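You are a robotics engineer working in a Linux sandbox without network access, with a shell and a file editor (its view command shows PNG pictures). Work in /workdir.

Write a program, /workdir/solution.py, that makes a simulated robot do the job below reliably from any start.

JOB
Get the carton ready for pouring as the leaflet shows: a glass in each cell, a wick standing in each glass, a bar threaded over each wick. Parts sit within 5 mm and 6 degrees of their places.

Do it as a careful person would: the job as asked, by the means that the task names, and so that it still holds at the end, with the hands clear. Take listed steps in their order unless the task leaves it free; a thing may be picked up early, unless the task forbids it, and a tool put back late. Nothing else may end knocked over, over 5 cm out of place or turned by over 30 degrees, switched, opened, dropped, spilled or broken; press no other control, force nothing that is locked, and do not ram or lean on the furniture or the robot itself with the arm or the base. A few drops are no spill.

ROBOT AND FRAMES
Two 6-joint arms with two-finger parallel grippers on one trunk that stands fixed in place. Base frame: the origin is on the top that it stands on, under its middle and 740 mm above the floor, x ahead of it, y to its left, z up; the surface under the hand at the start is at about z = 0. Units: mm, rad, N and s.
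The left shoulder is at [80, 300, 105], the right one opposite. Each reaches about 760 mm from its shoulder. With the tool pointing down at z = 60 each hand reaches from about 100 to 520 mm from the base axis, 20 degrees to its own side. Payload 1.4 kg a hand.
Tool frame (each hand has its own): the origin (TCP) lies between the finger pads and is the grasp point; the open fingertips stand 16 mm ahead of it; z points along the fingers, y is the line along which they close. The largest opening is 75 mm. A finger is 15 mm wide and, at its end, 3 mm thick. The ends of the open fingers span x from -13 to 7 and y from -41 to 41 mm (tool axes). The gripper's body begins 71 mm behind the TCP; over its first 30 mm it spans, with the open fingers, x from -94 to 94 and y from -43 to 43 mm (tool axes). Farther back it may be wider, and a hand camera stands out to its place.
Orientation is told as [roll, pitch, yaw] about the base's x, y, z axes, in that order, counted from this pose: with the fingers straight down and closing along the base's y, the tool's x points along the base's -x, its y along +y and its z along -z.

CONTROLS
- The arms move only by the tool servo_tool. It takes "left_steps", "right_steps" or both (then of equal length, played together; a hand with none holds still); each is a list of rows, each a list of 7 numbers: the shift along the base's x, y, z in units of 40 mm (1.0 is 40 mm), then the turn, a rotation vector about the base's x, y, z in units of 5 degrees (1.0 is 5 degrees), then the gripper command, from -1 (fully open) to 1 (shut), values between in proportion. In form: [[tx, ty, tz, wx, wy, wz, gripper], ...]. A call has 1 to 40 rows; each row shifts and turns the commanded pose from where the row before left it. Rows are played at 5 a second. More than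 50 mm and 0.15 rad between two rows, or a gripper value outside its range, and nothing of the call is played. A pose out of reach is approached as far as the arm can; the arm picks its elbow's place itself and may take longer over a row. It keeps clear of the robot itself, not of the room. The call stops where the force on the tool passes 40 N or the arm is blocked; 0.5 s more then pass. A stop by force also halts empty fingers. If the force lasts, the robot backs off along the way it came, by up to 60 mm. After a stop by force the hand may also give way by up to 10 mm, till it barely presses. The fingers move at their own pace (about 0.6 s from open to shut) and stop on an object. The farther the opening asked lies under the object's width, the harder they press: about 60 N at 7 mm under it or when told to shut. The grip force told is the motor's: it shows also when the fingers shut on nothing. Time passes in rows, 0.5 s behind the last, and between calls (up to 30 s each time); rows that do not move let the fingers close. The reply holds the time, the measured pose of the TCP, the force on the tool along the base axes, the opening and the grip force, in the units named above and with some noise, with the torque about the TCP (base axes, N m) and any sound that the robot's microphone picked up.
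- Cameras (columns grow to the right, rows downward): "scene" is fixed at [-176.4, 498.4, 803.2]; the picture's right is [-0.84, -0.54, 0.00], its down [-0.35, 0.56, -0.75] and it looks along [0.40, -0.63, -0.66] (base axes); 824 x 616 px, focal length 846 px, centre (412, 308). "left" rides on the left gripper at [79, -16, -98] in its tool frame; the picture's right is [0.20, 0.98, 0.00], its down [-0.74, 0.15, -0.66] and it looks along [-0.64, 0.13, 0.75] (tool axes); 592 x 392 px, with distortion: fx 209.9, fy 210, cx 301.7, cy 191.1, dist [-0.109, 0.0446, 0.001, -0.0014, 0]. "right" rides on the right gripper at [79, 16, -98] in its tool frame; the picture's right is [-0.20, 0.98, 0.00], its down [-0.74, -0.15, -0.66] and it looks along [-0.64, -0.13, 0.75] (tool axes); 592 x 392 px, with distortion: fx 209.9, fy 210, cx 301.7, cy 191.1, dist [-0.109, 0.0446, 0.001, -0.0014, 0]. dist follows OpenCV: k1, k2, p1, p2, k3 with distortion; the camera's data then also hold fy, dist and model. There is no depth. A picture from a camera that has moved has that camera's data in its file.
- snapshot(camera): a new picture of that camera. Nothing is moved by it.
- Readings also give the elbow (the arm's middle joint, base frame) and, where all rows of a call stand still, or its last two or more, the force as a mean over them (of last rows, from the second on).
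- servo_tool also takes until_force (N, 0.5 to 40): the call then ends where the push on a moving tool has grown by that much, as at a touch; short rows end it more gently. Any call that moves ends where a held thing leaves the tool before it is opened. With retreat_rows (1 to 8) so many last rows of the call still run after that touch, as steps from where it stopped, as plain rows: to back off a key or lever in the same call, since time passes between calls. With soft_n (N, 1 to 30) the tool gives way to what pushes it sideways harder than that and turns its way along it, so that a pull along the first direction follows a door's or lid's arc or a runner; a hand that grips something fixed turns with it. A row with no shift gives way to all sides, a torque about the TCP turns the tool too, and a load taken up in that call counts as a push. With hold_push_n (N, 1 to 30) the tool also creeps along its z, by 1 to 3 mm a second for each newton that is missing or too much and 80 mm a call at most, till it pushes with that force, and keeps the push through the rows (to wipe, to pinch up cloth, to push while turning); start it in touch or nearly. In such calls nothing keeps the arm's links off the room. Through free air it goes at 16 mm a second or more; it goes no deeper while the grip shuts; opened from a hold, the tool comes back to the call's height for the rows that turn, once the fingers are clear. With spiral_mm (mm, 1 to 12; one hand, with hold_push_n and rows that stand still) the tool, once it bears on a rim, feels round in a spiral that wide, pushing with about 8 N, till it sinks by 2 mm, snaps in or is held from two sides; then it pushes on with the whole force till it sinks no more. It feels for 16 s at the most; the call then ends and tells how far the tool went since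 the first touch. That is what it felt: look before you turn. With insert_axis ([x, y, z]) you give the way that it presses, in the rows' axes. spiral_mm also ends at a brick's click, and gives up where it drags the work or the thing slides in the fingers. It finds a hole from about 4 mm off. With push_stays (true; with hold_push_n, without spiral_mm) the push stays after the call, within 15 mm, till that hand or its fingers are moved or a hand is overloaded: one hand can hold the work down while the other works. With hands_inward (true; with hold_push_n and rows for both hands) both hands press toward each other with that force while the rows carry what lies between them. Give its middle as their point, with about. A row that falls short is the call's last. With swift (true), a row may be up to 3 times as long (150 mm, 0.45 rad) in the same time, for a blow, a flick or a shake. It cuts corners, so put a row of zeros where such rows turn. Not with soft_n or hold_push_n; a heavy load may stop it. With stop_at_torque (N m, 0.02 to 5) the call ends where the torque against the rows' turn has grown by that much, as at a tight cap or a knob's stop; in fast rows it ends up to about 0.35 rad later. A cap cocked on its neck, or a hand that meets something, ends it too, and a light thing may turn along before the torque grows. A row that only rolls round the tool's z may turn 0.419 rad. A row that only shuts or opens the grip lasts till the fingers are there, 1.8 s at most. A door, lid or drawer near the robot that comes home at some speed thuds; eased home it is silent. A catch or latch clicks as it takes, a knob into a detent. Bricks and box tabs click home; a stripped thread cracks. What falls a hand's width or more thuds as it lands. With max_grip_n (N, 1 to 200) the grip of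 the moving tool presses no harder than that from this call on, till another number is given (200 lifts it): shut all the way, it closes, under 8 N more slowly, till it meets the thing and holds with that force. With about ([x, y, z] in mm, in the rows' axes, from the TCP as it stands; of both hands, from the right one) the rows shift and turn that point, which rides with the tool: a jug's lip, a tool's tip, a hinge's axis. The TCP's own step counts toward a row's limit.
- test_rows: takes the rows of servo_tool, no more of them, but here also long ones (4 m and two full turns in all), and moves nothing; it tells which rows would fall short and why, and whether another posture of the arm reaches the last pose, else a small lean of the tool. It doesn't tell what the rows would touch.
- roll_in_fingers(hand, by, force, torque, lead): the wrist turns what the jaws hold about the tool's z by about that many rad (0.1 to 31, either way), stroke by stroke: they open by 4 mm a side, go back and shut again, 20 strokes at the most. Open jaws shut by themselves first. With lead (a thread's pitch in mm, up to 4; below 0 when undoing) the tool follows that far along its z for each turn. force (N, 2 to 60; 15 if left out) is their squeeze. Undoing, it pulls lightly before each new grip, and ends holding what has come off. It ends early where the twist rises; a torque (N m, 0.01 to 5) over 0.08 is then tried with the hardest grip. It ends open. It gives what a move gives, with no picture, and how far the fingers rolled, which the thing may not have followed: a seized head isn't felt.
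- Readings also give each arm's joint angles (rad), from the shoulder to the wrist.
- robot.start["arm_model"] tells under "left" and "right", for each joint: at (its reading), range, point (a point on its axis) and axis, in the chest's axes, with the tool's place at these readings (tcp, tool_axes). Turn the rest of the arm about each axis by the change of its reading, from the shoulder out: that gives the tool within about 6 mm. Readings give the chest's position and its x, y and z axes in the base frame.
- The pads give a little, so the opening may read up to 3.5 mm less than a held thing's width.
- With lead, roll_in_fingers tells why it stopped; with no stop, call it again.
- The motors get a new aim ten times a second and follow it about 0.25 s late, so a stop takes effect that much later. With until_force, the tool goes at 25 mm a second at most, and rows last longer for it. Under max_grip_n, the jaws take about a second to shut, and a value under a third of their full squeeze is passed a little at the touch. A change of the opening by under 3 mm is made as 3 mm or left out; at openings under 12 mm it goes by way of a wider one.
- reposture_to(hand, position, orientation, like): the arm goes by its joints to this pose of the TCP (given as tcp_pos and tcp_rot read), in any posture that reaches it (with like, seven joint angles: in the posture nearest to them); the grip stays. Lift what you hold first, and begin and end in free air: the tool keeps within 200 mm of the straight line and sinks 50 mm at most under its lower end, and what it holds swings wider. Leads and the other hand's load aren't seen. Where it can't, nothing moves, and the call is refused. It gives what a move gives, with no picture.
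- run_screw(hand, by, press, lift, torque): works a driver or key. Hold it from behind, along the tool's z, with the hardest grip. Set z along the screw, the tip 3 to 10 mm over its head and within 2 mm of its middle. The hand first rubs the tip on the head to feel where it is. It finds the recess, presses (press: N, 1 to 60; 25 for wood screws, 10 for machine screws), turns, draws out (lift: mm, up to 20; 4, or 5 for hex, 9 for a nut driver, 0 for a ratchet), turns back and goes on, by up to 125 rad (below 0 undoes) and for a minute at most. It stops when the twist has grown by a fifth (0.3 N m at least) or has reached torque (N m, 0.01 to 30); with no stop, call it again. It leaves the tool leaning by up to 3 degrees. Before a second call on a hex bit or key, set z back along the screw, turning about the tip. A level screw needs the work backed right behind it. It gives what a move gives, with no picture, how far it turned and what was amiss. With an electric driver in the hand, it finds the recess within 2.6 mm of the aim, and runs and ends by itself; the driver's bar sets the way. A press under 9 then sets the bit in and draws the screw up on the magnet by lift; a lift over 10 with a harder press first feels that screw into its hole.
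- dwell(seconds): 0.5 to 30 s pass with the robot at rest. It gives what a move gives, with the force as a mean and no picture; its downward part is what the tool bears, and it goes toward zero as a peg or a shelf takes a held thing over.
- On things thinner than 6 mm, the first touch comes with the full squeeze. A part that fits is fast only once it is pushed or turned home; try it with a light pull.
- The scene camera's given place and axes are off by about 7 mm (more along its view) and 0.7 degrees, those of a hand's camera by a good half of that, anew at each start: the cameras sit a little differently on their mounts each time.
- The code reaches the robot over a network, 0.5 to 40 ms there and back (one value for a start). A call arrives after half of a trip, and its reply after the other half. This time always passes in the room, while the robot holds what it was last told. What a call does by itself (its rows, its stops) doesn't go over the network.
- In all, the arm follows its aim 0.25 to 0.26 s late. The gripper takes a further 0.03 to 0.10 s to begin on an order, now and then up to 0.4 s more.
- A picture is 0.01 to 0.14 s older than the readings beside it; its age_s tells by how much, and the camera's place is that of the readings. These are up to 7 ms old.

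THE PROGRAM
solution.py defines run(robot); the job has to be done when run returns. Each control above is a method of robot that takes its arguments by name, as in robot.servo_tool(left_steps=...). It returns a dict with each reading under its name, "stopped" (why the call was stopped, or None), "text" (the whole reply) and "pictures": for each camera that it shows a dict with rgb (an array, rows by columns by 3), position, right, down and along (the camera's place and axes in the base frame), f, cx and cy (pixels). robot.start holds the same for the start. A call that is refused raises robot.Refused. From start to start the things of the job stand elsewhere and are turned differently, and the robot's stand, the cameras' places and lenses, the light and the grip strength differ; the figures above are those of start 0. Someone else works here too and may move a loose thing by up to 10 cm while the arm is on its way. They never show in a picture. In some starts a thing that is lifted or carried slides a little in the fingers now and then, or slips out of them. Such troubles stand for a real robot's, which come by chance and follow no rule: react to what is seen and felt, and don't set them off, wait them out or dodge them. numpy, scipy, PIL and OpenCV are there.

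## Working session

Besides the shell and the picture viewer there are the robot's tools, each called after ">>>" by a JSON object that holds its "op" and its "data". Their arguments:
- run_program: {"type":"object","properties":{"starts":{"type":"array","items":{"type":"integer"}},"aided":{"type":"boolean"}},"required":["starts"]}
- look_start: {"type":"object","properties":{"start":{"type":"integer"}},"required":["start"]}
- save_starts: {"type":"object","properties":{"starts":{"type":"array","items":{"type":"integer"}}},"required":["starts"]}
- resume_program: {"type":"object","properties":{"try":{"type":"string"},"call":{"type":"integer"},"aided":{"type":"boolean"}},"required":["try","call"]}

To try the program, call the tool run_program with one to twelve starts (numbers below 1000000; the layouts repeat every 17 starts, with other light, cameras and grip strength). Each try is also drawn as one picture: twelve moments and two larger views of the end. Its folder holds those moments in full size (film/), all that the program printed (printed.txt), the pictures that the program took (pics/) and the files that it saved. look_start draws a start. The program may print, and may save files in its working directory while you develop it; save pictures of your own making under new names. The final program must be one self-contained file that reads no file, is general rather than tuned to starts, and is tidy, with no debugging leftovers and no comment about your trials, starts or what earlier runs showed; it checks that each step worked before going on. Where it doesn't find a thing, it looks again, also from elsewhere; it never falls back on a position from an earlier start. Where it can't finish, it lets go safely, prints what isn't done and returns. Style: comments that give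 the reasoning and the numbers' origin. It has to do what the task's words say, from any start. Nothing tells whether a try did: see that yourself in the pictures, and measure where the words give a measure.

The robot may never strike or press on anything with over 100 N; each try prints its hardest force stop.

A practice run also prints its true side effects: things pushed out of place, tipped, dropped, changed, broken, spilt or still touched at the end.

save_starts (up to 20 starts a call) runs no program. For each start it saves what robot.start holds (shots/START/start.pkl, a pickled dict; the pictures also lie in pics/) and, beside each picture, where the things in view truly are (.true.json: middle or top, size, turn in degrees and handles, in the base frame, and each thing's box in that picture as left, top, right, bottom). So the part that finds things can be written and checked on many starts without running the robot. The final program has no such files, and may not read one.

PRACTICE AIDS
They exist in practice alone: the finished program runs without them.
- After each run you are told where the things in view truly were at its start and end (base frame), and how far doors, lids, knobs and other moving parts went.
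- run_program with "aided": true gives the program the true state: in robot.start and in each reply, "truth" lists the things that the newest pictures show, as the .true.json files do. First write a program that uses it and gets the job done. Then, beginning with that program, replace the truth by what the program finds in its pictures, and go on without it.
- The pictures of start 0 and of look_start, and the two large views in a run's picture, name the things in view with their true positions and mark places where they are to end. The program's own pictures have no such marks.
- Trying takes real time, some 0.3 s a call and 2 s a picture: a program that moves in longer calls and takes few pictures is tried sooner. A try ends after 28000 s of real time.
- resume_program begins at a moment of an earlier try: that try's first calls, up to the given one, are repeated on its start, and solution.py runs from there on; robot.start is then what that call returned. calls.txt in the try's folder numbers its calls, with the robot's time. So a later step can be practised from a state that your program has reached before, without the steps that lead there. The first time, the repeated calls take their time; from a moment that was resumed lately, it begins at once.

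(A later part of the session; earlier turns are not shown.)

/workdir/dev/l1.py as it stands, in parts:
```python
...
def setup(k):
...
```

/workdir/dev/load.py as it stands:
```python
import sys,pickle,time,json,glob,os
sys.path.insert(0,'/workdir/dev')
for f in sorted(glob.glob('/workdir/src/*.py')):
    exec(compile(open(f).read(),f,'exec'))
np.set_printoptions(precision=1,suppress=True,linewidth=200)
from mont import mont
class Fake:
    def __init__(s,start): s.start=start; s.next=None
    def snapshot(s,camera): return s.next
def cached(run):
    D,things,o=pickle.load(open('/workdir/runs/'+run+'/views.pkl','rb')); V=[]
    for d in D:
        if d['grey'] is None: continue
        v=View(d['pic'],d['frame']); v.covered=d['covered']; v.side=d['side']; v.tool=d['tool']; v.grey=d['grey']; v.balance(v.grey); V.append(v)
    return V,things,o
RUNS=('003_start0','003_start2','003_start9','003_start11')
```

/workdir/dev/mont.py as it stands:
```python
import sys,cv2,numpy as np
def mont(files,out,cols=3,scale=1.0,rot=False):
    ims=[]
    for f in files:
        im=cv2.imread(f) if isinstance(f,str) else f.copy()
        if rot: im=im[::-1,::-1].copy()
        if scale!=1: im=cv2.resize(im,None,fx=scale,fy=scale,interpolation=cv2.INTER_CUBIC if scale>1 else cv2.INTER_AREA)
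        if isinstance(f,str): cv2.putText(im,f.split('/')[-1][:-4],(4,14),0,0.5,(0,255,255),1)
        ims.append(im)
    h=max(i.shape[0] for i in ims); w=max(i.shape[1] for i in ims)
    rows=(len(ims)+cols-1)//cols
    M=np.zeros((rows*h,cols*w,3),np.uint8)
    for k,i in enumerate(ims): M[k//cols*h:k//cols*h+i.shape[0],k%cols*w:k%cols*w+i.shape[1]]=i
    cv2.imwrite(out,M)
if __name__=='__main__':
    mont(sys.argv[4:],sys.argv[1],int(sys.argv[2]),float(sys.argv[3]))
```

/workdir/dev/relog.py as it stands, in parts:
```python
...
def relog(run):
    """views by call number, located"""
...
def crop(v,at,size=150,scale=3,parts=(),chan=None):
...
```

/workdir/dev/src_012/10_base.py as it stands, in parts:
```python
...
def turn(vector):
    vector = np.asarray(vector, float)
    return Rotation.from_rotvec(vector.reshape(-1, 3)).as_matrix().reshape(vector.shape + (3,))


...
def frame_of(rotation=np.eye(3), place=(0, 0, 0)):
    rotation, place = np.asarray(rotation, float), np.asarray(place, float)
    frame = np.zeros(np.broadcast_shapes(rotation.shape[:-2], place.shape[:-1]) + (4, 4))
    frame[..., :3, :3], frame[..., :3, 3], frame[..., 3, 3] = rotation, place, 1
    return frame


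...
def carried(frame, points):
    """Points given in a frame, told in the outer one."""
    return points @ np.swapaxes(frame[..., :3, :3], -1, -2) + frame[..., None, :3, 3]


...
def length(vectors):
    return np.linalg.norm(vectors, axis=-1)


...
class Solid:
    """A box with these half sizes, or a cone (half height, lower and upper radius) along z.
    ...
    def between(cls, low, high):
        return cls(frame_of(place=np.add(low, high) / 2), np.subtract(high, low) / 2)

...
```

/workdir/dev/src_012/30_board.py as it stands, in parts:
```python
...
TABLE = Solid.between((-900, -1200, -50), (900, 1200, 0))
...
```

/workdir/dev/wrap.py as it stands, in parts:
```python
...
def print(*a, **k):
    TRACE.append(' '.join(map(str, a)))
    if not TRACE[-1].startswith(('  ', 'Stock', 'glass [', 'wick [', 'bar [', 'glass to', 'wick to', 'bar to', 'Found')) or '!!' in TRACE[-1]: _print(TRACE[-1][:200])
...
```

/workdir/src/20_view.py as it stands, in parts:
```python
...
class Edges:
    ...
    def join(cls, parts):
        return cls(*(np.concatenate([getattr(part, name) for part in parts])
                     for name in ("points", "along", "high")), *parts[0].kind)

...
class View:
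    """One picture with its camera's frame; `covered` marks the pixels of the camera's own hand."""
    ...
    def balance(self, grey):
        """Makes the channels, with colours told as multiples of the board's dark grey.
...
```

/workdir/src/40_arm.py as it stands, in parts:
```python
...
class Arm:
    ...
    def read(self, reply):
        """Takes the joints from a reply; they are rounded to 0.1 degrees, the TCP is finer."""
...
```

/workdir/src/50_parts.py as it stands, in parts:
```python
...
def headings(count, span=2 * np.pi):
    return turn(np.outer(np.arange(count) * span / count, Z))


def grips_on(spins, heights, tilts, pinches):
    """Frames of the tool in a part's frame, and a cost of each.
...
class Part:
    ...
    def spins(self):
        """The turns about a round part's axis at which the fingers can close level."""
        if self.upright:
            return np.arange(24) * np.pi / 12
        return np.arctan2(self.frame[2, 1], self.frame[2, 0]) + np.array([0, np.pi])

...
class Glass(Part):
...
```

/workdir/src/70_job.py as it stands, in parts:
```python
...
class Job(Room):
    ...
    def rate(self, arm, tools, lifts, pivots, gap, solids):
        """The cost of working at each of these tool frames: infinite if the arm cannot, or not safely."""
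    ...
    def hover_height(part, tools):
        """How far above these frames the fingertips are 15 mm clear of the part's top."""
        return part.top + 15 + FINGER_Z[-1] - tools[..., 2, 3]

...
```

```bash
cd /workdir; export OMP_NUM_THREADS=1; cat > dev/l2.py <<'E'
__name__='x'; exec(open('/workdir/dev/l1.py').read())
job,o,G,c=setup(16)
arm=job.arms[1]
sh=arm.shoulder; print(sh,arm.linkage.limits)
sol=[TABLE,TABLE,Solid.between((2000,0,0),(2010,10,10)),arm.column]
tilts=np.arange(-90,91,10)
print(' '*10,' '.join('%4d'%x for x in tilts))
for r in (200,250,300,350,400,450,500,550):
    goals=frame_of(headings(24),sh*[1,1,0]+[r,0,30]); row=[]
    for t in tilts:
        grips,_=grips_on([0],[19],[t],[(-3,0,0)]); tools=goals@grips[0]
        cost=job.rate(arm,tools,25,carried(goals,Glass.FOOT[None])[:,0],64,sol); row.append('%4d'%np.isfinite(cost).sum())
    print('upright',r,' '.join(row))
print('lying: feasible tilts by heading of mouth (0 = outward)')
for r in (250,330,400,470):
  for h in range(0,181,15):
    p=Glass(frame_of(turn(np.radians(h)*Z)@turn(np.radians(84)*Y),sh*[1,1,0]+[r,0,21.5])); ok=set()
    tl=np.arange(-130,131,5)
    for s in p.spins():
        grips,_=grips_on([s],[15],tl,[(-3,0,0)]); tools=p.frame@grips
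        cost=job.rate(arm,tools,job.hover_height(p,tools),tools[:,:3,3],75,sol); ok|=set(tl[np.isfinite(cost)])
    ok=np.array(sorted(ok)); n,q=ok[ok<0],ok[ok>0]
    print(r,h,(n.min(),n.max()) if len(n) else None,(q.min(),q.max()) if len(q) else None)
E
python3 dev/l2.py | sed 's/np.int64//g'
```

```text
[-285.5 -179.6  104.3] [[-2.6 -1.5  0.  -1.5  0.  -2.1]
 [ 3.   2.1  3.1  1.5  3.1  2.1]]
            -90  -80  -70  -60  -50  -40  -30  -20  -10    0   10   20   30   40   50   60   70   80   90
upright 200    0    0    0    0   10   14   19   19   17   17   15   15   13   11   11    6    0    0    0
upright 250    0    0    0    0   10   12   14   17   17   17   15   15   13   13   11    9    0    0    0
upright 300    0    0    0    0    6    8   10   14   17   17   15   15   13   13   11   11    0    0    0
upright 350    0    0    0    0    6    6    8   10   17   17   15   15   15   13   13   11    0    0    0
upright 400    0    0    0    0    6    6    6    8   10   17   15   15   15   13   13   11    0    0    0
upright 450    0    0    0    0    4    4    4    6    6    8   15   13   13   11   11   11    0    0    0
upright 500    0    0    0    0    3    4    4    2    2    0    0    7    9    9   11   11    0    0    0
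upright 550    0    0    0    0    2    2    0    0    0    0    0    0    3    7    9    9    0    0    0
lying: feasible tilts by heading of mouth (0 = outward)
250 0 None ((60), (130))
250 15 None ((55), (130))
250 30 None ((55), (130))
250 45 ((-125), (-125)) ((50), (130))
250 60 ((-125), (-85)) ((40), (130))
250 75 ((-125), (-65)) ((40), (130))
250 90 ((-125), (-50)) ((40), (125))
250 105 ((-125), (-35)) ((40), (110))
250 120 ((-125), (-35)) ((40), (90))
250 135 ((-125), (-35)) ((40), (65))
250 150 ((-120), (-35)) None
250 165 ((-115), (-35)) None
250 180 ((-115), (-35)) None
330 0 None ((70), (130))
330 15 None ((70), (130))
330 30 None ((65), (130))
330 45 None ((65), (130))
330 60 ((-125), (-90)) ((55), (130))
330 75 ((-125), (-60)) ((40), (130))
330 90 ((-125), (-40)) ((40), (130))
330 105 ((-125), (-35)) ((40), (115))
330 120 ((-120), (-35)) ((40), (90))
330 135 ((-110), (-35)) None
330 150 ((-105), (-35)) None
330 165 ((-105), (-35)) None
330 180 ((-100), (-35)) None
400 0 None ((80), (130))
400 15 None ((80), (130))
400 30 None ((80), (130))
400 45 None ((75), (130))
400 60 ((-125), (-90)) ((70), (130))
400 75 ((-125), (-60)) ((60), (130))
400 90 ((-125), (-35)) ((40), (130))
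400 105 ((-115), (-35)) ((40), (115))
400 120 ((-105), (-35)) ((40), (90))
400 135 ((-95), (-35)) None
400 150 ((-95), (-35)) None
400 165 ((-90), (-35)) None
400 180 ((-90), (-35)) None
470 0 None ((95), (130))
470 15 None ((95), (130))
470 30 None ((95), (130))
470 45 None ((95), (130))
470 60 ((-125), (-90)) ((95), (130))
470 75 ((-125), (-75)) ((90), (130))
470 90 ((-110), (-60)) ((70), (120))
470 105 ((-85), (-35)) ((40), (95))
470 120 ((-80), (-35)) ((40), (85))
470 135 ((-80), (-35)) None
470 150 ((-80), (-35)) None
470 165 ((-80), (-35)) None
470 180 ((-80), (-35)) None
```

```bash
cd /workdir; export OMP_NUM_THREADS=1; grep  "^Found" runs/013_start16/trace.txt | cut -c1-260; grep "^Found" runs/013_start11/trace.txt | cut -c1-260; sed -n '/^bar \[ -89.8/,/^bar \[ -30/p' runs/013_start9/trace.txt | cut -c1-200
```

```text
Found [('glass', [-81.0, 159.8, 43.1], 0.0, 0.87), ('glass', [8.1, 349.1, 43.2], 0.0, 0.77), ('glass', [-230.8, 136.9, 21.5], 1.47, 0.42), ('glass', [105.9, -47.9, 43.1], 0.0, 0.4)]
Found [('wick', [29.8, -195.2, 59.0], 0.0, 0.68), ('wick', [-30.1, -195.0, 59.0], 0.0, 0.67), ('wick', [-90.1, -195.0, 58.9], 0.0, 0.66), ('wick', [89.8, -195.3, 58.9], 0.0, 0.64)]
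Found [('bar', [-90.0, -295.2, 27.9], 0.0, 0.93), ('bar', [29.8, -295.1, 28.0], 0.0, 0.91), ('bar', [-30.2, -294.8, 28.1], 0.0, 0.9), ('bar', [90.0, -295.4, 27.9], 0.0, 0.84)]
Found [('glass', [-125.8, 125.9, 42.9], 0.0, 0.79), ('glass', [79.8, -107.9, 43.0], 0.0, 0.59), ('glass', [-155.0, 265.2, 43.0], 0.0, 0.58), ('glass', [220.0, 260.4, 21.6], 1.46, 0.32)]
Found [('wick', [29.6, -195.2, 59.0], 0.0, 0.72), ('wick', [89.8, -195.4, 59.0], 0.0, 0.67), ('wick', [-90.2, -195.3, 59.0], 0.0, 0.66), ('wick', [-30.2, -195.1, 59.0], 0.0, 0.66)]
Found [('bar', [-90.0, -294.9, 27.8], 0.0, 0.94), ('bar', [-30.1, -295.0, 27.9], 0.0, 0.93), ('bar', [29.9, -295.0, 27.9], 0.0, 0.92), ('bar', [89.8, -295.1, 28.1], 0.0, 0.87)]
bar [ -89.8 -295.1   27.8] right 1.1 fault inf
    #323 bar ok 0.97 at [ -89.9 -295.1   27.8] moved [-0.1  0.  -0. ] tilt 0 yaw 90 err [ 0.1 -0.1 -0.2] true tilt 0 yaw -90
      settle (1.5, 2.5, 0.05) calls 2 from [-1.8 -2.9 -6.6  1.1  4.5  0.1] to [-1.1 -0.1 -0.4  0.4  1.7  0.1] worst 0.7
    #326 bar ok 0.97 at [ -89.9 -295.1   27.8] moved [-0.  0. -0.] tilt 0 yaw 90 err [ 0.1 -0.1 -0.2] true tilt 0 yaw -90
      settle (1.5, 1, 0.04) calls 4 from [ -1.    0.4 -14.2   2.1   7.9   0.1] to [-0.4  0.2 -1.   0.7  0.9  0.9] worst 1.0
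    #331 bar ok 0.95 at [ -89.9 -295.    27.8] moved [0.1 0.1 0. ] tilt 0 yaw 90 err [ 0.1 -0.  -0.2] true tilt 0 yaw -90
    #335 bar ok 0.98 at [ -87.6 -295.2   54.1] moved [-0.3  0.1  0.3] tilt 7 yaw 89 err [ 0.4 -0.2  0.1] true tilt 7 yaw -91
bar to [  0.5 -93.1  79. ] cost 0.7
    #337 bar ok 0.92 at [  1.5 -96.4 132.5] moved [-0.2 -0.3  0.2] tilt 9 yaw 179 err [-0.5  0.6  0.5] true tilt 9 yaw -1
      settle (0.5, 2, 0.04) calls 2 from [-1.4  3.  -9.3 -1.5  1.9  1.4] to [-0.3  0.4 -0.2 -0.3 -0.1 -0.4] worst 0.9
    #340 bar ok 0.88 at [  0.3 -92.8 123.4] moved [-0.1 -0.3  0.2] tilt 8 yaw -180 err [0.3 0.2 0.4] true tilt 8 yaw 1
    #342 bar ok 0.92 at [  0.9 -92.7 108.6] moved [-0.1 -0.3  0.2] tilt 5 yaw -180 err [-0.1  0.3  0.6] true tilt 5 yaw 1
    #344 bar ok 0.84 at [  1.  -92.7  91.4] moved [ 0.  -0.1  0.3] tilt 3 yaw -179 err [-0.   0.3  0.4] true tilt 3 yaw 1
      settle (0.8, 1.2, 0.025) calls 4 from [-0.4 -0.4 -9.9 -1.7  3.3 -1.7] to [ 0.1  0.   0.9  0.2 -0.8  0.2] worst 0.7
    #349 bar MOVED 0.75 at [ -1.5 -92.7  83.3] moved [-2.5  0.5  3. ] tilt 4 yaw -179 err [-2.5  1.3  3.3] true tilt 1 yaw 0
      settle (0.8, 1.2, 0.025) calls 6 from [ 2.  -0.4 -1.8 -1.8  6.3 -1. ] to [-1.2  0.1 -2.1 -0.8 -0.   0.3] worst 1.7
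    #356 bar MOVED 0.67 at [  1.5 -93.7  82. ] moved [-0.6 -0.4 -1.6] tilt 3 yaw 179 err [-2.5  0.3  1. ] true tilt 4 yaw -1
      settle (0.8, 1.2, 0.025) calls 2 from [-0.7  0.7 -0.5  0.1 -5.2  1.3] to [ 0.1 -0.4 -0.3  0.3 -0.6 -0. ] worst 0.5
    #359 bar ok 0.67 at [  0.7 -92.8  81.7] moved [ 0.1 -0.1 -0.1] tilt 0 yaw 180 err [-2.3  0.2  0.7] true tilt 2 yaw 0
    #361 bar ok 0.69 at [  1.3 -92.6  81. ] moved [-0.  0.  0.] tilt 0 yaw -180 err [-2.7  0.4  1. ] true tilt 2 yaw 0
    #362 bar ok 0.69 at [  1.5 -92.7  80.8] moved [ 0.1 -0.1 -0.1] tilt 1 yaw 180 err [-2.5  0.3  0.8] true tilt 2 yaw 0
    #364 bar ok 0.67 at [  2.  -92.6  80.9] moved [-0.   0.   0.1] tilt 0 yaw 180 err [-3.   0.4  0.9] true tilt 2 yaw 0
    #365 bar ok 0.69 at [  2.1 -92.7  80.7] moved [ 0.  -0.  -0.1] tilt 0 yaw 180 err [-2.9  0.3  0.7] true tilt 2 yaw 0
      settle (0.8, 1.2, 0.025) calls 5 from [-1.4 -0.3  0.8  0.8 -0.6  0.1] to [-0.4 -0.6  0.1  0.3 -1.  -0.4] worst 0.9
    #371 bar ok 0.69 at [  1.  -92.4  81.5] moved [ 0.  -0.  -0.1] tilt 0 yaw -180 err [-3.   0.6  1.5] true tilt 2 yaw 0
    #373 bar ok 0.67 at [  1.2 -92.4  81. ] moved [ 0. -0. -0.] tilt 0 yaw -180 err [-2.8  0.6  1. ] true tilt 2 yaw 0
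    #376 bar ok 0.96 at [  2.9 -92.6  79. ] moved [ 1.7 -0.2  0. ] tilt 0 yaw 180 err [-0.1  0.4  0. ] true tilt 0 yaw 0
bar [  2.9 -92.6  79. ] right 1.5 fault 0.59
    #378 bar ok 0.96 at [  3.  -92.6  79. ] moved [ 0.1 -0.   0. ] tilt 0 yaw 180 err [-0.   0.4  0. ] true tilt 0 yaw 0
      settle (1.5, 2.5, 0.05) calls 1 from [ 3.2  1.5 -4.5 -0.9  0.4  0.1] to [-1.1 -0.4  2.  -0.4 -1.1  0.6] worst 0.8
    #380 bar ok 0.97 at [  3.  -92.7  79.1] moved [ 0. -0.  0.] tilt 0 yaw 180 err [0.  0.3 0.1] true tilt 0 yaw 0
      settle (1.5, 1, 0.04) calls 7 from [ -1.3  -0.5 -11.8  -2.1   2.8   0.7] to [-1.3 -1.4 -1.7 -0.9  1.3  0.1] worst 1.7
    #388 bar ok 0.94 at [  3.1 -92.5  79.1] moved [0.1 0.2 0. ] tilt 0 yaw 180 err [ 0.1 -0.5  0.1] true tilt 1 yaw 0
    #391 bar MOVED 0.75 at [  1.2 -91.1  82.1] moved [-0.8  0.1  3.7] tilt 7 yaw -180 err [-1.8  0.9  3.1] true tilt 0 yaw 0
      settle (1.5, 3, 0.05) calls 3 from [ 0.7 -0.1 -1.3  0.2 10.8 -0.6] to [-1.4  0.3 -2.8 -1.3  0.9  0.5] worst 1.0
    #395 bar MOVED 0.74 at [  3.2 -91.8  82. ] moved [-1.1 -0.  -1.8] tilt 4 yaw 180 err [-2.8  0.2  1. ] true tilt 5 yaw -1
    #396 bar ok 0.74 at [  3.3 -91.9  81.9] moved [ 0.1 -0.  -0.1] tilt 4 yaw 180 err [-2.7  0.1  0.9] true tilt 5 yaw -1
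      settle (1.5, 3, 0.05) calls 1 from [-0.9  0.7 -1.  -0.  -7.   0.6] to [ 0.1  0.4 -0.1  0.8  0.3  0.4] worst 0.3
    #398 bar ok 0.68 at [  1.8 -91.9  80.6] moved [ 0.1 -0.  -0.1] tilt 0 yaw 180 err [-2.2  0.1  0.6] true tilt 1 yaw -1
    #399 bar ok 0.68 at [  1.7 -91.9  80.7] moved [0. 0. 0.] tilt 0 yaw 180 err [-2.3  0.1  0.7] true tilt 1 yaw -1
    #400 bar ok 0.66 at [  1.7 -91.9  80.7] moved [ 0.  0. -0.] tilt 0 yaw 180 err [-2.3  0.1  0.7] true tilt 1 yaw -1
    #401 bar ok 0.67 at [  1.7 -91.9  80.7] moved [-0.  0.  0.] tilt 0 yaw 180 err [-2.3  0.1  0.7] true tilt 1 yaw -1
bar to [  0.5 -93.1  79. ] cost 0.7
    #402 bar ok 0.69 at [  1.7 -92.   80.6] moved [ 0. -0. -0.] tilt 0 yaw 180 err [-2.3  0.   0.6] true tilt 1 yaw -1
      settle (0.8, 1.2, 0.025) calls 2 from [-1.  -1.   0.9  0.7 -0.1  0.6] to [ 0.2  0.6  0.3  1.7 -0.1 -0.2] worst 0.8
    #405 bar ok 0.68 at [  0.6 -93.9  81.3] moved [ 0.1 -0.  -0.1] tilt 1 yaw -180 err [-2.4  0.1  1.3] true tilt 1 yaw 0
    #407 bar MOVED 0.82 at [  1.2 -93.8  82.8] moved [0.6 0.  2. ] tilt 4 yaw 180 err [-1.8  0.2  2.8] true tilt 1 yaw 0
    #408 bar ok 0.80 at [  1.1 -93.8  82.9] moved [-0.1  0.   0.1] tilt 4 yaw 180 err [-1.9  0.2  2.9] true tilt 1 yaw 0
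      settle (0.8, 1.2, 0.025) calls 6 from [-0.6  0.8 -1.4  0.2  6.2  0.3] to [-0.8  0.2 -2.  -0.8  0.   0.1] worst 1.7
    #415 bar MOVED 0.69 at [  1.4 -93.4  81.8] moved [-0.8  0.1 -1.9] tilt 3 yaw -180 err [-3.6  0.6  0.8] true tilt 5 yaw 0
      settle (0.8, 1.2, 0.025) calls 3 from [-0.5  0.3 -0.3 -0.5 -6.7 -0.2] to [-0.4 -0.1 -0.8  0.1  1.3 -0.3] worst 0.6
    #419 bar ok 0.71 at [  0.5 -92.5  82.7] moved [-0.   0.2  0.6] tilt 2 yaw -179 err [-3.5  0.5  1.7] true tilt 0 yaw 0
    #421 bar MOVED 0.77 at [  0.9 -92.3  81.9] moved [0.4 0.4 1.6] tilt 4 yaw -179 err [-3.1  0.7  2.9] true tilt 0 yaw 0
    #422 bar MOVED 0.80 at [  1.5 -92.8  82.4] moved [ 0.6 -0.5  0.6] tilt 7 yaw -180 err [-2.5  0.2  3.4] true tilt 0 yaw 0
      settle (0.8, 1.2, 0.025) calls 7 from [-1.2 -0.2 -0.9  0.6 12.  -0.6] to [-0.3 -0.1 -1.3 -0.8 -0.4  0.1] worst 1.1
    #430 bar ok 0.94 at [  1.8 -92.9  81.5] moved [ 0.3  0.  -1.1] tilt 1 yaw 180 err [-2.2  0.1  2.5] true tilt 1 yaw -1
      settle (0.8, 1.2, 0.025) calls 1 from [-1.1 -0.1  0.  -2.  -1.3  0.9] to [-0.4  0.1 -0.2  0.5 -0.3 -0.3] worst 0.5
    #432 bar ok 0.94 at [  0.9 -92.6  81.5] moved [ 0.3 -0.  -1.3] tilt 0 yaw -180 err [-2.1  0.4  1.5] true tilt 1 yaw 0
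    #434 bar ok 0.96 at [  1.  -92.2  81.2] moved [ 0.4 -0.  -1.4] tilt 1 yaw -180 err [-2.  -0.2  2.2] true tilt 1 yaw 0
    #437 bar ok 0.98 at [  2.5 -93.3  79. ] moved [ 1.5 -1.1  0. ] tilt 0 yaw -178 err [-0.5 -0.3  0. ] true tilt 0 yaw 2
bar [ -30.  -294.9   28. ] right 1.2 fault inf
```

```bash
cd /workdir; export OMP_NUM_THREADS=1; cat dev/v1.py; time python3 dev/v1.py 013_start9 220 3 344 349 356 391 407 430
```

```text
exec(open('/workdir/dev/relog.py').read())
V,o=relog(sys.argv[1]); size=int(sys.argv[2]); cols=int(sys.argv[3])
mont([crop(V[int(i)],V[int(i)].tool[:3,3]+V[int(i)].tool[:3,2]*20,size,1100/cols/size) for i in sys.argv[4:]],'pics/a.png',cols)
real	0m11.262s
user	0m10.656s
sys	0m0.692s
```

View /workdir/pics/a.png

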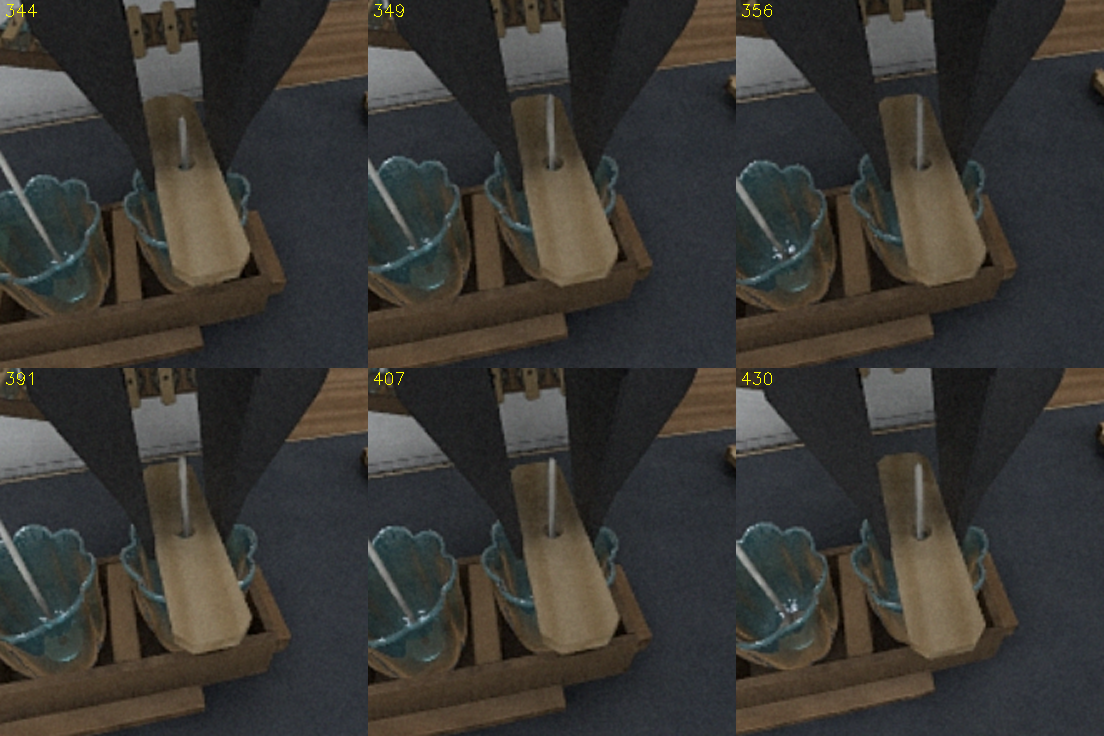

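```bash
cd /workdir; export OMP_NUM_THREADS=1; grep -l Replay dev/*.py; cat > dev/cap.py <<'E'
# replays a run's log through that run's own solution.py and saves every Part.track call's inputs
import sys,pickle,os,resource,cv2,numpy as np
run=sys.argv[1]; d='/workdir/runs/'+run
G={'__name__':'sol'}; exec(compile(open(d+'/solution.py').read(),'sol','exec'),G)
L=pickle.load(open(d+'/log.pkl','rb'))
class Replay:
    class Refused(Exception): pass
    def __init__(s): s.start=L[0][2]; s.i=0
    def __getattr__(s,name):
        def call(**k):
            s.i+=1; n,kk,r=L[s.i]; assert n==name,(s.i,n,name)
            if r.get('pictures'): r=dict(r,pictures={c:dict(p,rgb=cv2.imdecode(p['png'],1)) for c,p in r['pictures'].items()})
            return r
        return call
R=Replay(); OUT=[]
Part=G['Part']; old=Part.track
ob=G['View'].balance
def bal(self,grey): self.grey=np.array(grey); ob(self,grey)
G['View'].balance=bal
def track(self,view,slack,solids,blur=0.3):
    pic=next(iter(L[R.i][2]['pictures'].values()))
    rec=dict(n=R.i,kind=type(self).__name__,pic=pic,frame=view.frame.copy(),covered=np.packbits(view.covered),grey=view.grey,tool=view.tool,before=self.frame.copy(),spread=self.spread.copy(),slack=slack,blur=blur,solids=[(s.frame,s.size,s.cone,s.wall) for s in solids],truth=L[R.i][2].get('truth'),located=view.located)
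    ok=old(self,view,slack,solids,blur); rec.update(ok=ok,after=self.frame.copy(),share=self.share); OUT.append(rec); return ok
Part.track=track
G['run'](R)
C=[t['centre'] for n,k,r in L for t in r.get('truth') or [] if t['name']=='pouring carton']
pickle.dump((OUT,np.array(C[0])*[1,1,0] if C else None),open(d+'/tracks.pkl','wb')); print(run,len(OUT),'peak MB',resource.getrusage(0).ru_maxrss/1024)
E
(python3 dev/cap.py 013_start9 & python3 dev/cap.py 013_start10; wait; python3 dev/cap.py 013_start5 & python3 dev/cap.py 013_start11;  python3 dev/cap.py 013_start16; wait) 2>&1 | grep -v Trouble
```

```text
dev/wrap.py
calls 620 pictures 218 clock 1004.4 cpu 57
013_start9 190 peak MB 590.06640625
calls 629 pictures 228 clock 1045.8 cpu 84
013_start10 200 peak MB 545.59765625
calls 119 pictures 49 clock 209.9 cpu 26
013_start11 33 peak MB 434.55859375
calls 121 pictures 48 clock 212.8 cpu 24
013_start16 32 peak MB 432.02734375
calls 486 pictures 177 clock 849.2 cpu 60
013_start5 145 peak MB 547.0546875
```

```bash
cd /workdir; export OMP_NUM_THREADS=1; cat > dev/tb.py <<'E'
# tracker benchmark helpers
exec(open('/workdir/dev/load.py').read())
NAMES={'Glass':'petal glass','Wick':'long wick','Bar':'centring bar'}
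def records(run):
    R,o=pickle.load(open('/workdir/runs/'+run+'/tracks.pkl','rb'))
    for r in R:
        r['run']=run; T=[t for t in r['truth'] or [] if t['name']==NAMES[r['kind']]]
        r['true']=None
        if T:
            P=np.array([t['centre'] for t in T])-o; i=np.argmin(length(P-r['after'][:3,3]))
            if length(P[i]-r['after'][:3,3])<20: r['true']=P[i]; r['ttilt']=np.radians(T[i]['tilt'])
        r['held']=r['blur']<0.2
    return R
def viewof(r):
    v=View(dict(r['pic'],rgb=cv2.imdecode(r['pic']['png'],1)),r['frame']); v.covered=np.unpackbits(r['covered']).reshape(v.covered.shape); v.balance(r['grey']); v.tool=r['tool']; v.n=r['n']
    return v,[Solid(*s) for s in r['solids']]
E
cat > dev/tb0.py <<'E'
exec(open('/workdir/dev/tb.py').read())
R=sum((records(r) for r in sys.argv[1:]),[])
for kind in NAMES:
  for held in (True,False):
    S=[r for r in R if r['kind']==kind and r['held']==held and r['true'] is not None]
    E=np.array([r['after'][:3,3]-r['true'] for r in S]); sh=np.array([r['share'] for r in S])
    print(kind,held,len(S),'mean',E.mean(0),'rms',np.sqrt((E**2).mean(0)),'share',np.percentile(sh,[0,10,50]).round(2).tolist())
    print('   bad',[(r['run'][9:],r['n'],e.round(1).tolist()) for r,e in zip(S,E) if length(e)>1.9][:12],(length(E)>1.9).sum())
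E
python3 dev/tb0.py 013_start5 013_start9 013_start10 013_start11 013_start16
```

```text
Glass True 128 mean [-0.   0.1  0.1] rms [0.8 1.3 0.7] share [0.48, 0.73, 0.95]
   bad [('9', 47, [0.5, -0.6, 3.3]), ('9', 51, [-2.3, -0.9, 1.3]), ('9', 52, [-2.3, -0.9, 1.1]), ('9', 130, [-0.1, 6.0, 2.0]), ('9', 136, [-1.5, 7.2, 2.7]), ('9', 137, [-1.5, 7.2, 1.7]), ('9', 145, [-0.6, 3.3, 1.5]), ('9', 152, [-0.1, 3.2, 0.9]), ('9', 159, [-0.7, 2.9, 1.1]), ('9', 161, [0.0, 4.0, 1.5]), ('16', 48, [4.3, 1.0, -1.0]), ('16', 53, [3.3, 0.7, -1.0])] 14
Glass False 76 mean [-0.  0.  0.] rms [0.2 0.3 0.1] share [0.75, 0.91, 0.98]
   bad [] 0
Wick True 84 mean [-0.2  0.1  0. ] rms [0.4 0.4 0.3] share [0.69, 0.8, 0.89]
   bad [] 0
Wick False 48 mean [-0.2  0.   0. ] rms [0.3 0.3 0.1] share [0.84, 0.9, 0.97]
   bad [] 0
Bar True 199 mean [-1.1 -0.   0.9] rms [1.5 0.5 1.4] share [0.65, 0.69, 0.82]
   bad [('5', 323, [-2.1, 0.3, 2.7]), ('5', 330, [-2.2, -0.0, 1.1]), ('5', 332, [-2.5, -0.0, 0.8]), ('5', 334, [-2.3, -0.0, 0.7]), ('5', 335, [-2.3, -0.0, 0.7]), ('5', 337, [-1.5, -0.1, 2.9]), ('5', 338, [-1.4, -0.1, 4.5]), ('5', 377, [-1.2, 0.9, 2.3]), ('5', 388, [-2.1, 0.3, 0.7]), ('5', 390, [-1.7, 0.9, 0.3]), ('5', 442, [-1.7, 0.7, 2.6]), ('5', 446, [-2.2, 0.6, 1.7])] 93
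Bar False 64 mean [-0.1 -0.  -0. ] rms [0.7 0.3 0.1] share [0.77, 0.89, 0.97]
   bad [('10', 540, [-2.3, -0.3, 0.1]), ('10', 553, [-2.2, -0.6, -0.1]), ('10', 555, [-2.1, -0.5, -0.0]), ('10', 557, [-2.2, -0.5, -0.0])] 4
```

```bash
cd /workdir; export OMP_NUM_THREADS=1; grep -n "#1[1-6][0-9] \|#[45][0-9] " runs/013_start9/trace.txt | cut -c1-170;  grep  "#[45][0-9] " runs/013_start16/trace.txt | cut -c1-170; cat > dev/tv.py <<'E'
exec(open('/workdir/dev/tb.py').read()); exec(open('/workdir/dev/relog.py').read().split("def crop")[1].join(["def crop",""]))
size=int(sys.argv[1]); cols=int(sys.argv[2]); ims=[]; C={}
for a in sys.argv[3:]:
    run,n=a.split(':')
    if run not in C: C[run]=records(run)
    r=[r for r in C[run] if r['n']==int(n)][-1]; v,s=viewof(r)
    ims.append(crop(v,r['after'][:3,3],size,1100/cols/size,[globals()[r['kind']](r['after'])]))
mont(ims,'pics/a.png',cols)
E
python3 dev/tv.py 200 3 013_start9:{47,125,130,136,161} 013_start16:48
```

```text
9:    #41 glass ok 1.00 at [-129.8  -78.7   43. ] moved [ 0. -0. -0.] tilt 0 yaw 5 err [0.2 0.3 0. ] true tilt 0 yaw -85
10:    #45 glass ok 1.00 at [-131.1  -80.4   68. ] moved [ 0.7 -0.5  0.1] tilt 6 yaw 4 err [-0.1  0.6 -0. ] true tilt 6 yaw -85
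12:    #47 glass MOVED 0.66 at [ -3.5 -93.6  95.3] moved [ 0.5 -1.1  2.8] tilt 11 yaw -40 err [ 0.5 -0.6  3.3] true tilt 9 yaw -134
14:    #49 glass MOVED 0.90 at [ -4.5 -94.6  83.5] moved [-1.3  0.1 -2.4] tilt 5 yaw -50 err [-0.5 -0.6  0.5] true tilt 5 yaw -140
16:    #51 glass ok 0.71 at [ -4.3 -96.9  84.3] moved [-1.8 -0.6  1.2] tilt 5 yaw -46 err [-2.3 -0.9  1.3] true tilt 7 yaw -136
17:    #52 glass ok 0.68 at [ -4.3 -96.9  84.1] moved [-1.8 -0.6  1. ] tilt 5 yaw -46 err [-2.3 -0.9  1.1] true tilt 7 yaw -136
19:    #55 glass ok 1.00 at [  2.  -92.6  47.3] moved [-0.5  0.1  0.3] tilt 2 yaw -45 err [-1.  -0.6  0.3] true tilt 2 yaw -135
21:    #57 glass ok 1.00 at [  0.1 -93.5  49.3] moved [-0.3  0.1  0.2] tilt 1 yaw -45 err [-0.9 -0.5  0.3] true tilt 2 yaw -135
22:    #59 glass ok 1.00 at [ -0.2 -93.6  46.8] moved [-0.1  0.2  0.1] tilt 1 yaw -45 err [-1.2  0.4  0.8] true tilt 1 yaw -135
54:    #110 glass ok 0.93 at [-0.4 30.5 46. ] moved [0.4 0.  0.2] tilt 0 yaw -45 err [-0.4 -0.5 -1. ] true tilt 0 yaw 90
55:    #113 glass ok 1.00 at [-0.2 30.9 46. ] moved [ 0.2  0.5 -0. ] tilt 0 yaw -45 err [-0.2 -0.1 -0. ] true tilt 0 yaw 90
57:    #116 glass ok 1.00 at [ 38.1 347.1  43.1] moved [-0.1  0.1 -0. ] tilt 0 yaw -9 err [0.1 0.1 0.1] true tilt 0 yaw -98
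59:    #118 glass ok 0.96 at [ 38.  347.1  43. ] moved [-0.1  0.  -0. ] tilt 0 yaw -8 err [-0.   0.1  0. ] true tilt 0 yaw -98
61:    #121 glass ok 0.77 at [ 38.  347.2  43. ] moved [ 0.   0.1 -0. ] tilt 0 yaw -9 err [-0.   0.2  0. ] true tilt 0 yaw -98
62:    #125 glass ok 0.68 at [ 38.2 346.7  70. ] moved [-0.3  0.3  0.5] tilt 6 yaw -8 err [ 0.2 -0.3  0. ] true tilt 5 yaw -98
64:    #127 glass ok 0.48 at [ -1.3 -29.8  96.1] moved [-0.8  0.2  0.4] tilt 5 yaw -90 err [-1.3 -0.8  0.1] true tilt 5 yaw -179
66:    #130 glass MOVED 0.73 at [ -1.1 -21.   88. ] moved [-0.2  7.4  1.9] tilt 5 yaw -93 err [-0.1  6.   2. ] true tilt 4 yaw -180
68:    #136 glass ok 0.65 at [ -1.5 -27.8  83.7] moved [-0.3  0.8  1. ] tilt 5 yaw -89 err [-1.5  7.2  2.7] true tilt 5 yaw -177
69:    #137 glass ok 0.65 at [ -1.5 -27.8  83.7] moved [-0.4  0.9  0.9] tilt 5 yaw -89 err [-1.5  7.2  1.7] true tilt 5 yaw -177
71:    #145 glass ok 0.77 at [  1.4 -32.7  47.5] moved [ 0.2 -1.9 -0.4] tilt 1 yaw -90 err [-0.6  3.3  1.5] true tilt 1 yaw -178
73:    #152 glass ok 0.72 at [ -1.1 -29.8  48.9] moved [ 0.1 -1.9 -0.4] tilt 1 yaw -89 err [-0.1  3.2  0.9] true tilt 1 yaw -178
75:    #159 glass ok 0.74 at [  0.3 -32.1  48.1] moved [ 0.1 -2.2 -0.5] tilt 1 yaw -89 err [-0.7  2.9  1.1] true tilt 2 yaw -178
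76:    #161 glass ok 0.74 at [  0.  -32.   47.5] moved [ 0.1 -1.9 -0.5] tilt 1 yaw -90 err [0.  4.  1.5] true tilt 2 yaw -178
77:    #164 glass ok 0.98 at [ -0.1 -34.7  46.1] moved [-0.1 -2.7  0.1] tilt 0 yaw -89 err [-0.1  1.3  0.1] true tilt 0 yaw -178
    #40 glass ok 0.98 at [-81.1 159.9  43.1] moved [-0. -0.  0.] tilt 0 yaw 5 err [-0.1 -0.1  0.1] true tilt 0 yaw -130
    #42 glass ok 0.96 at [-81.1 159.9  43.1] moved [0. 0. 0.] tilt 0 yaw 5 err [-0.1 -0.1  0.1] true tilt 0 yaw -130
    #46 glass ok 0.97 at [-83.4 157.   60.5] moved [ 0.3 -0.1  0.1] tilt 2 yaw 5 err [-0.4 -0.   0.5] true tilt 3 yaw -130
    #48 glass MOVED 0.69 at [ -2.7 -95.   94. ] moved [ 4.5 -0.7  2.1] tilt 14 yaw -45 err [ 4.3  1.  -1. ] true tilt 10 yaw -180
    #51 glass ok 1.00 at [ -6.7 -94.4  85. ] moved [-3.3 -0.2  0.9] tilt 5 yaw -45 err [1.3 0.6 0. ] true tilt 3 yaw 180
    #53 glass ok 0.80 at [ -1.7 -94.3  84. ] moved [-0.9 -0.3 -0.4] tilt 9 yaw -45 err [ 3.3  0.7 -1. ] true tilt 6 yaw -180
    #54 glass ok 0.80 at [ -1.9 -94.3  84.1] moved [-1.1 -0.3 -0.3] tilt 9 yaw -45 err [ 3.1  0.7 -0.9] true tilt 6 yaw -180
    #56 glass ok 1.00 at [ -1.3 -92.1  48.9] moved [-2.4 -0.3  0.8] tilt 0 yaw -46 err [ 1.7 -0.1 -1.1] true tilt 2 yaw 179
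```

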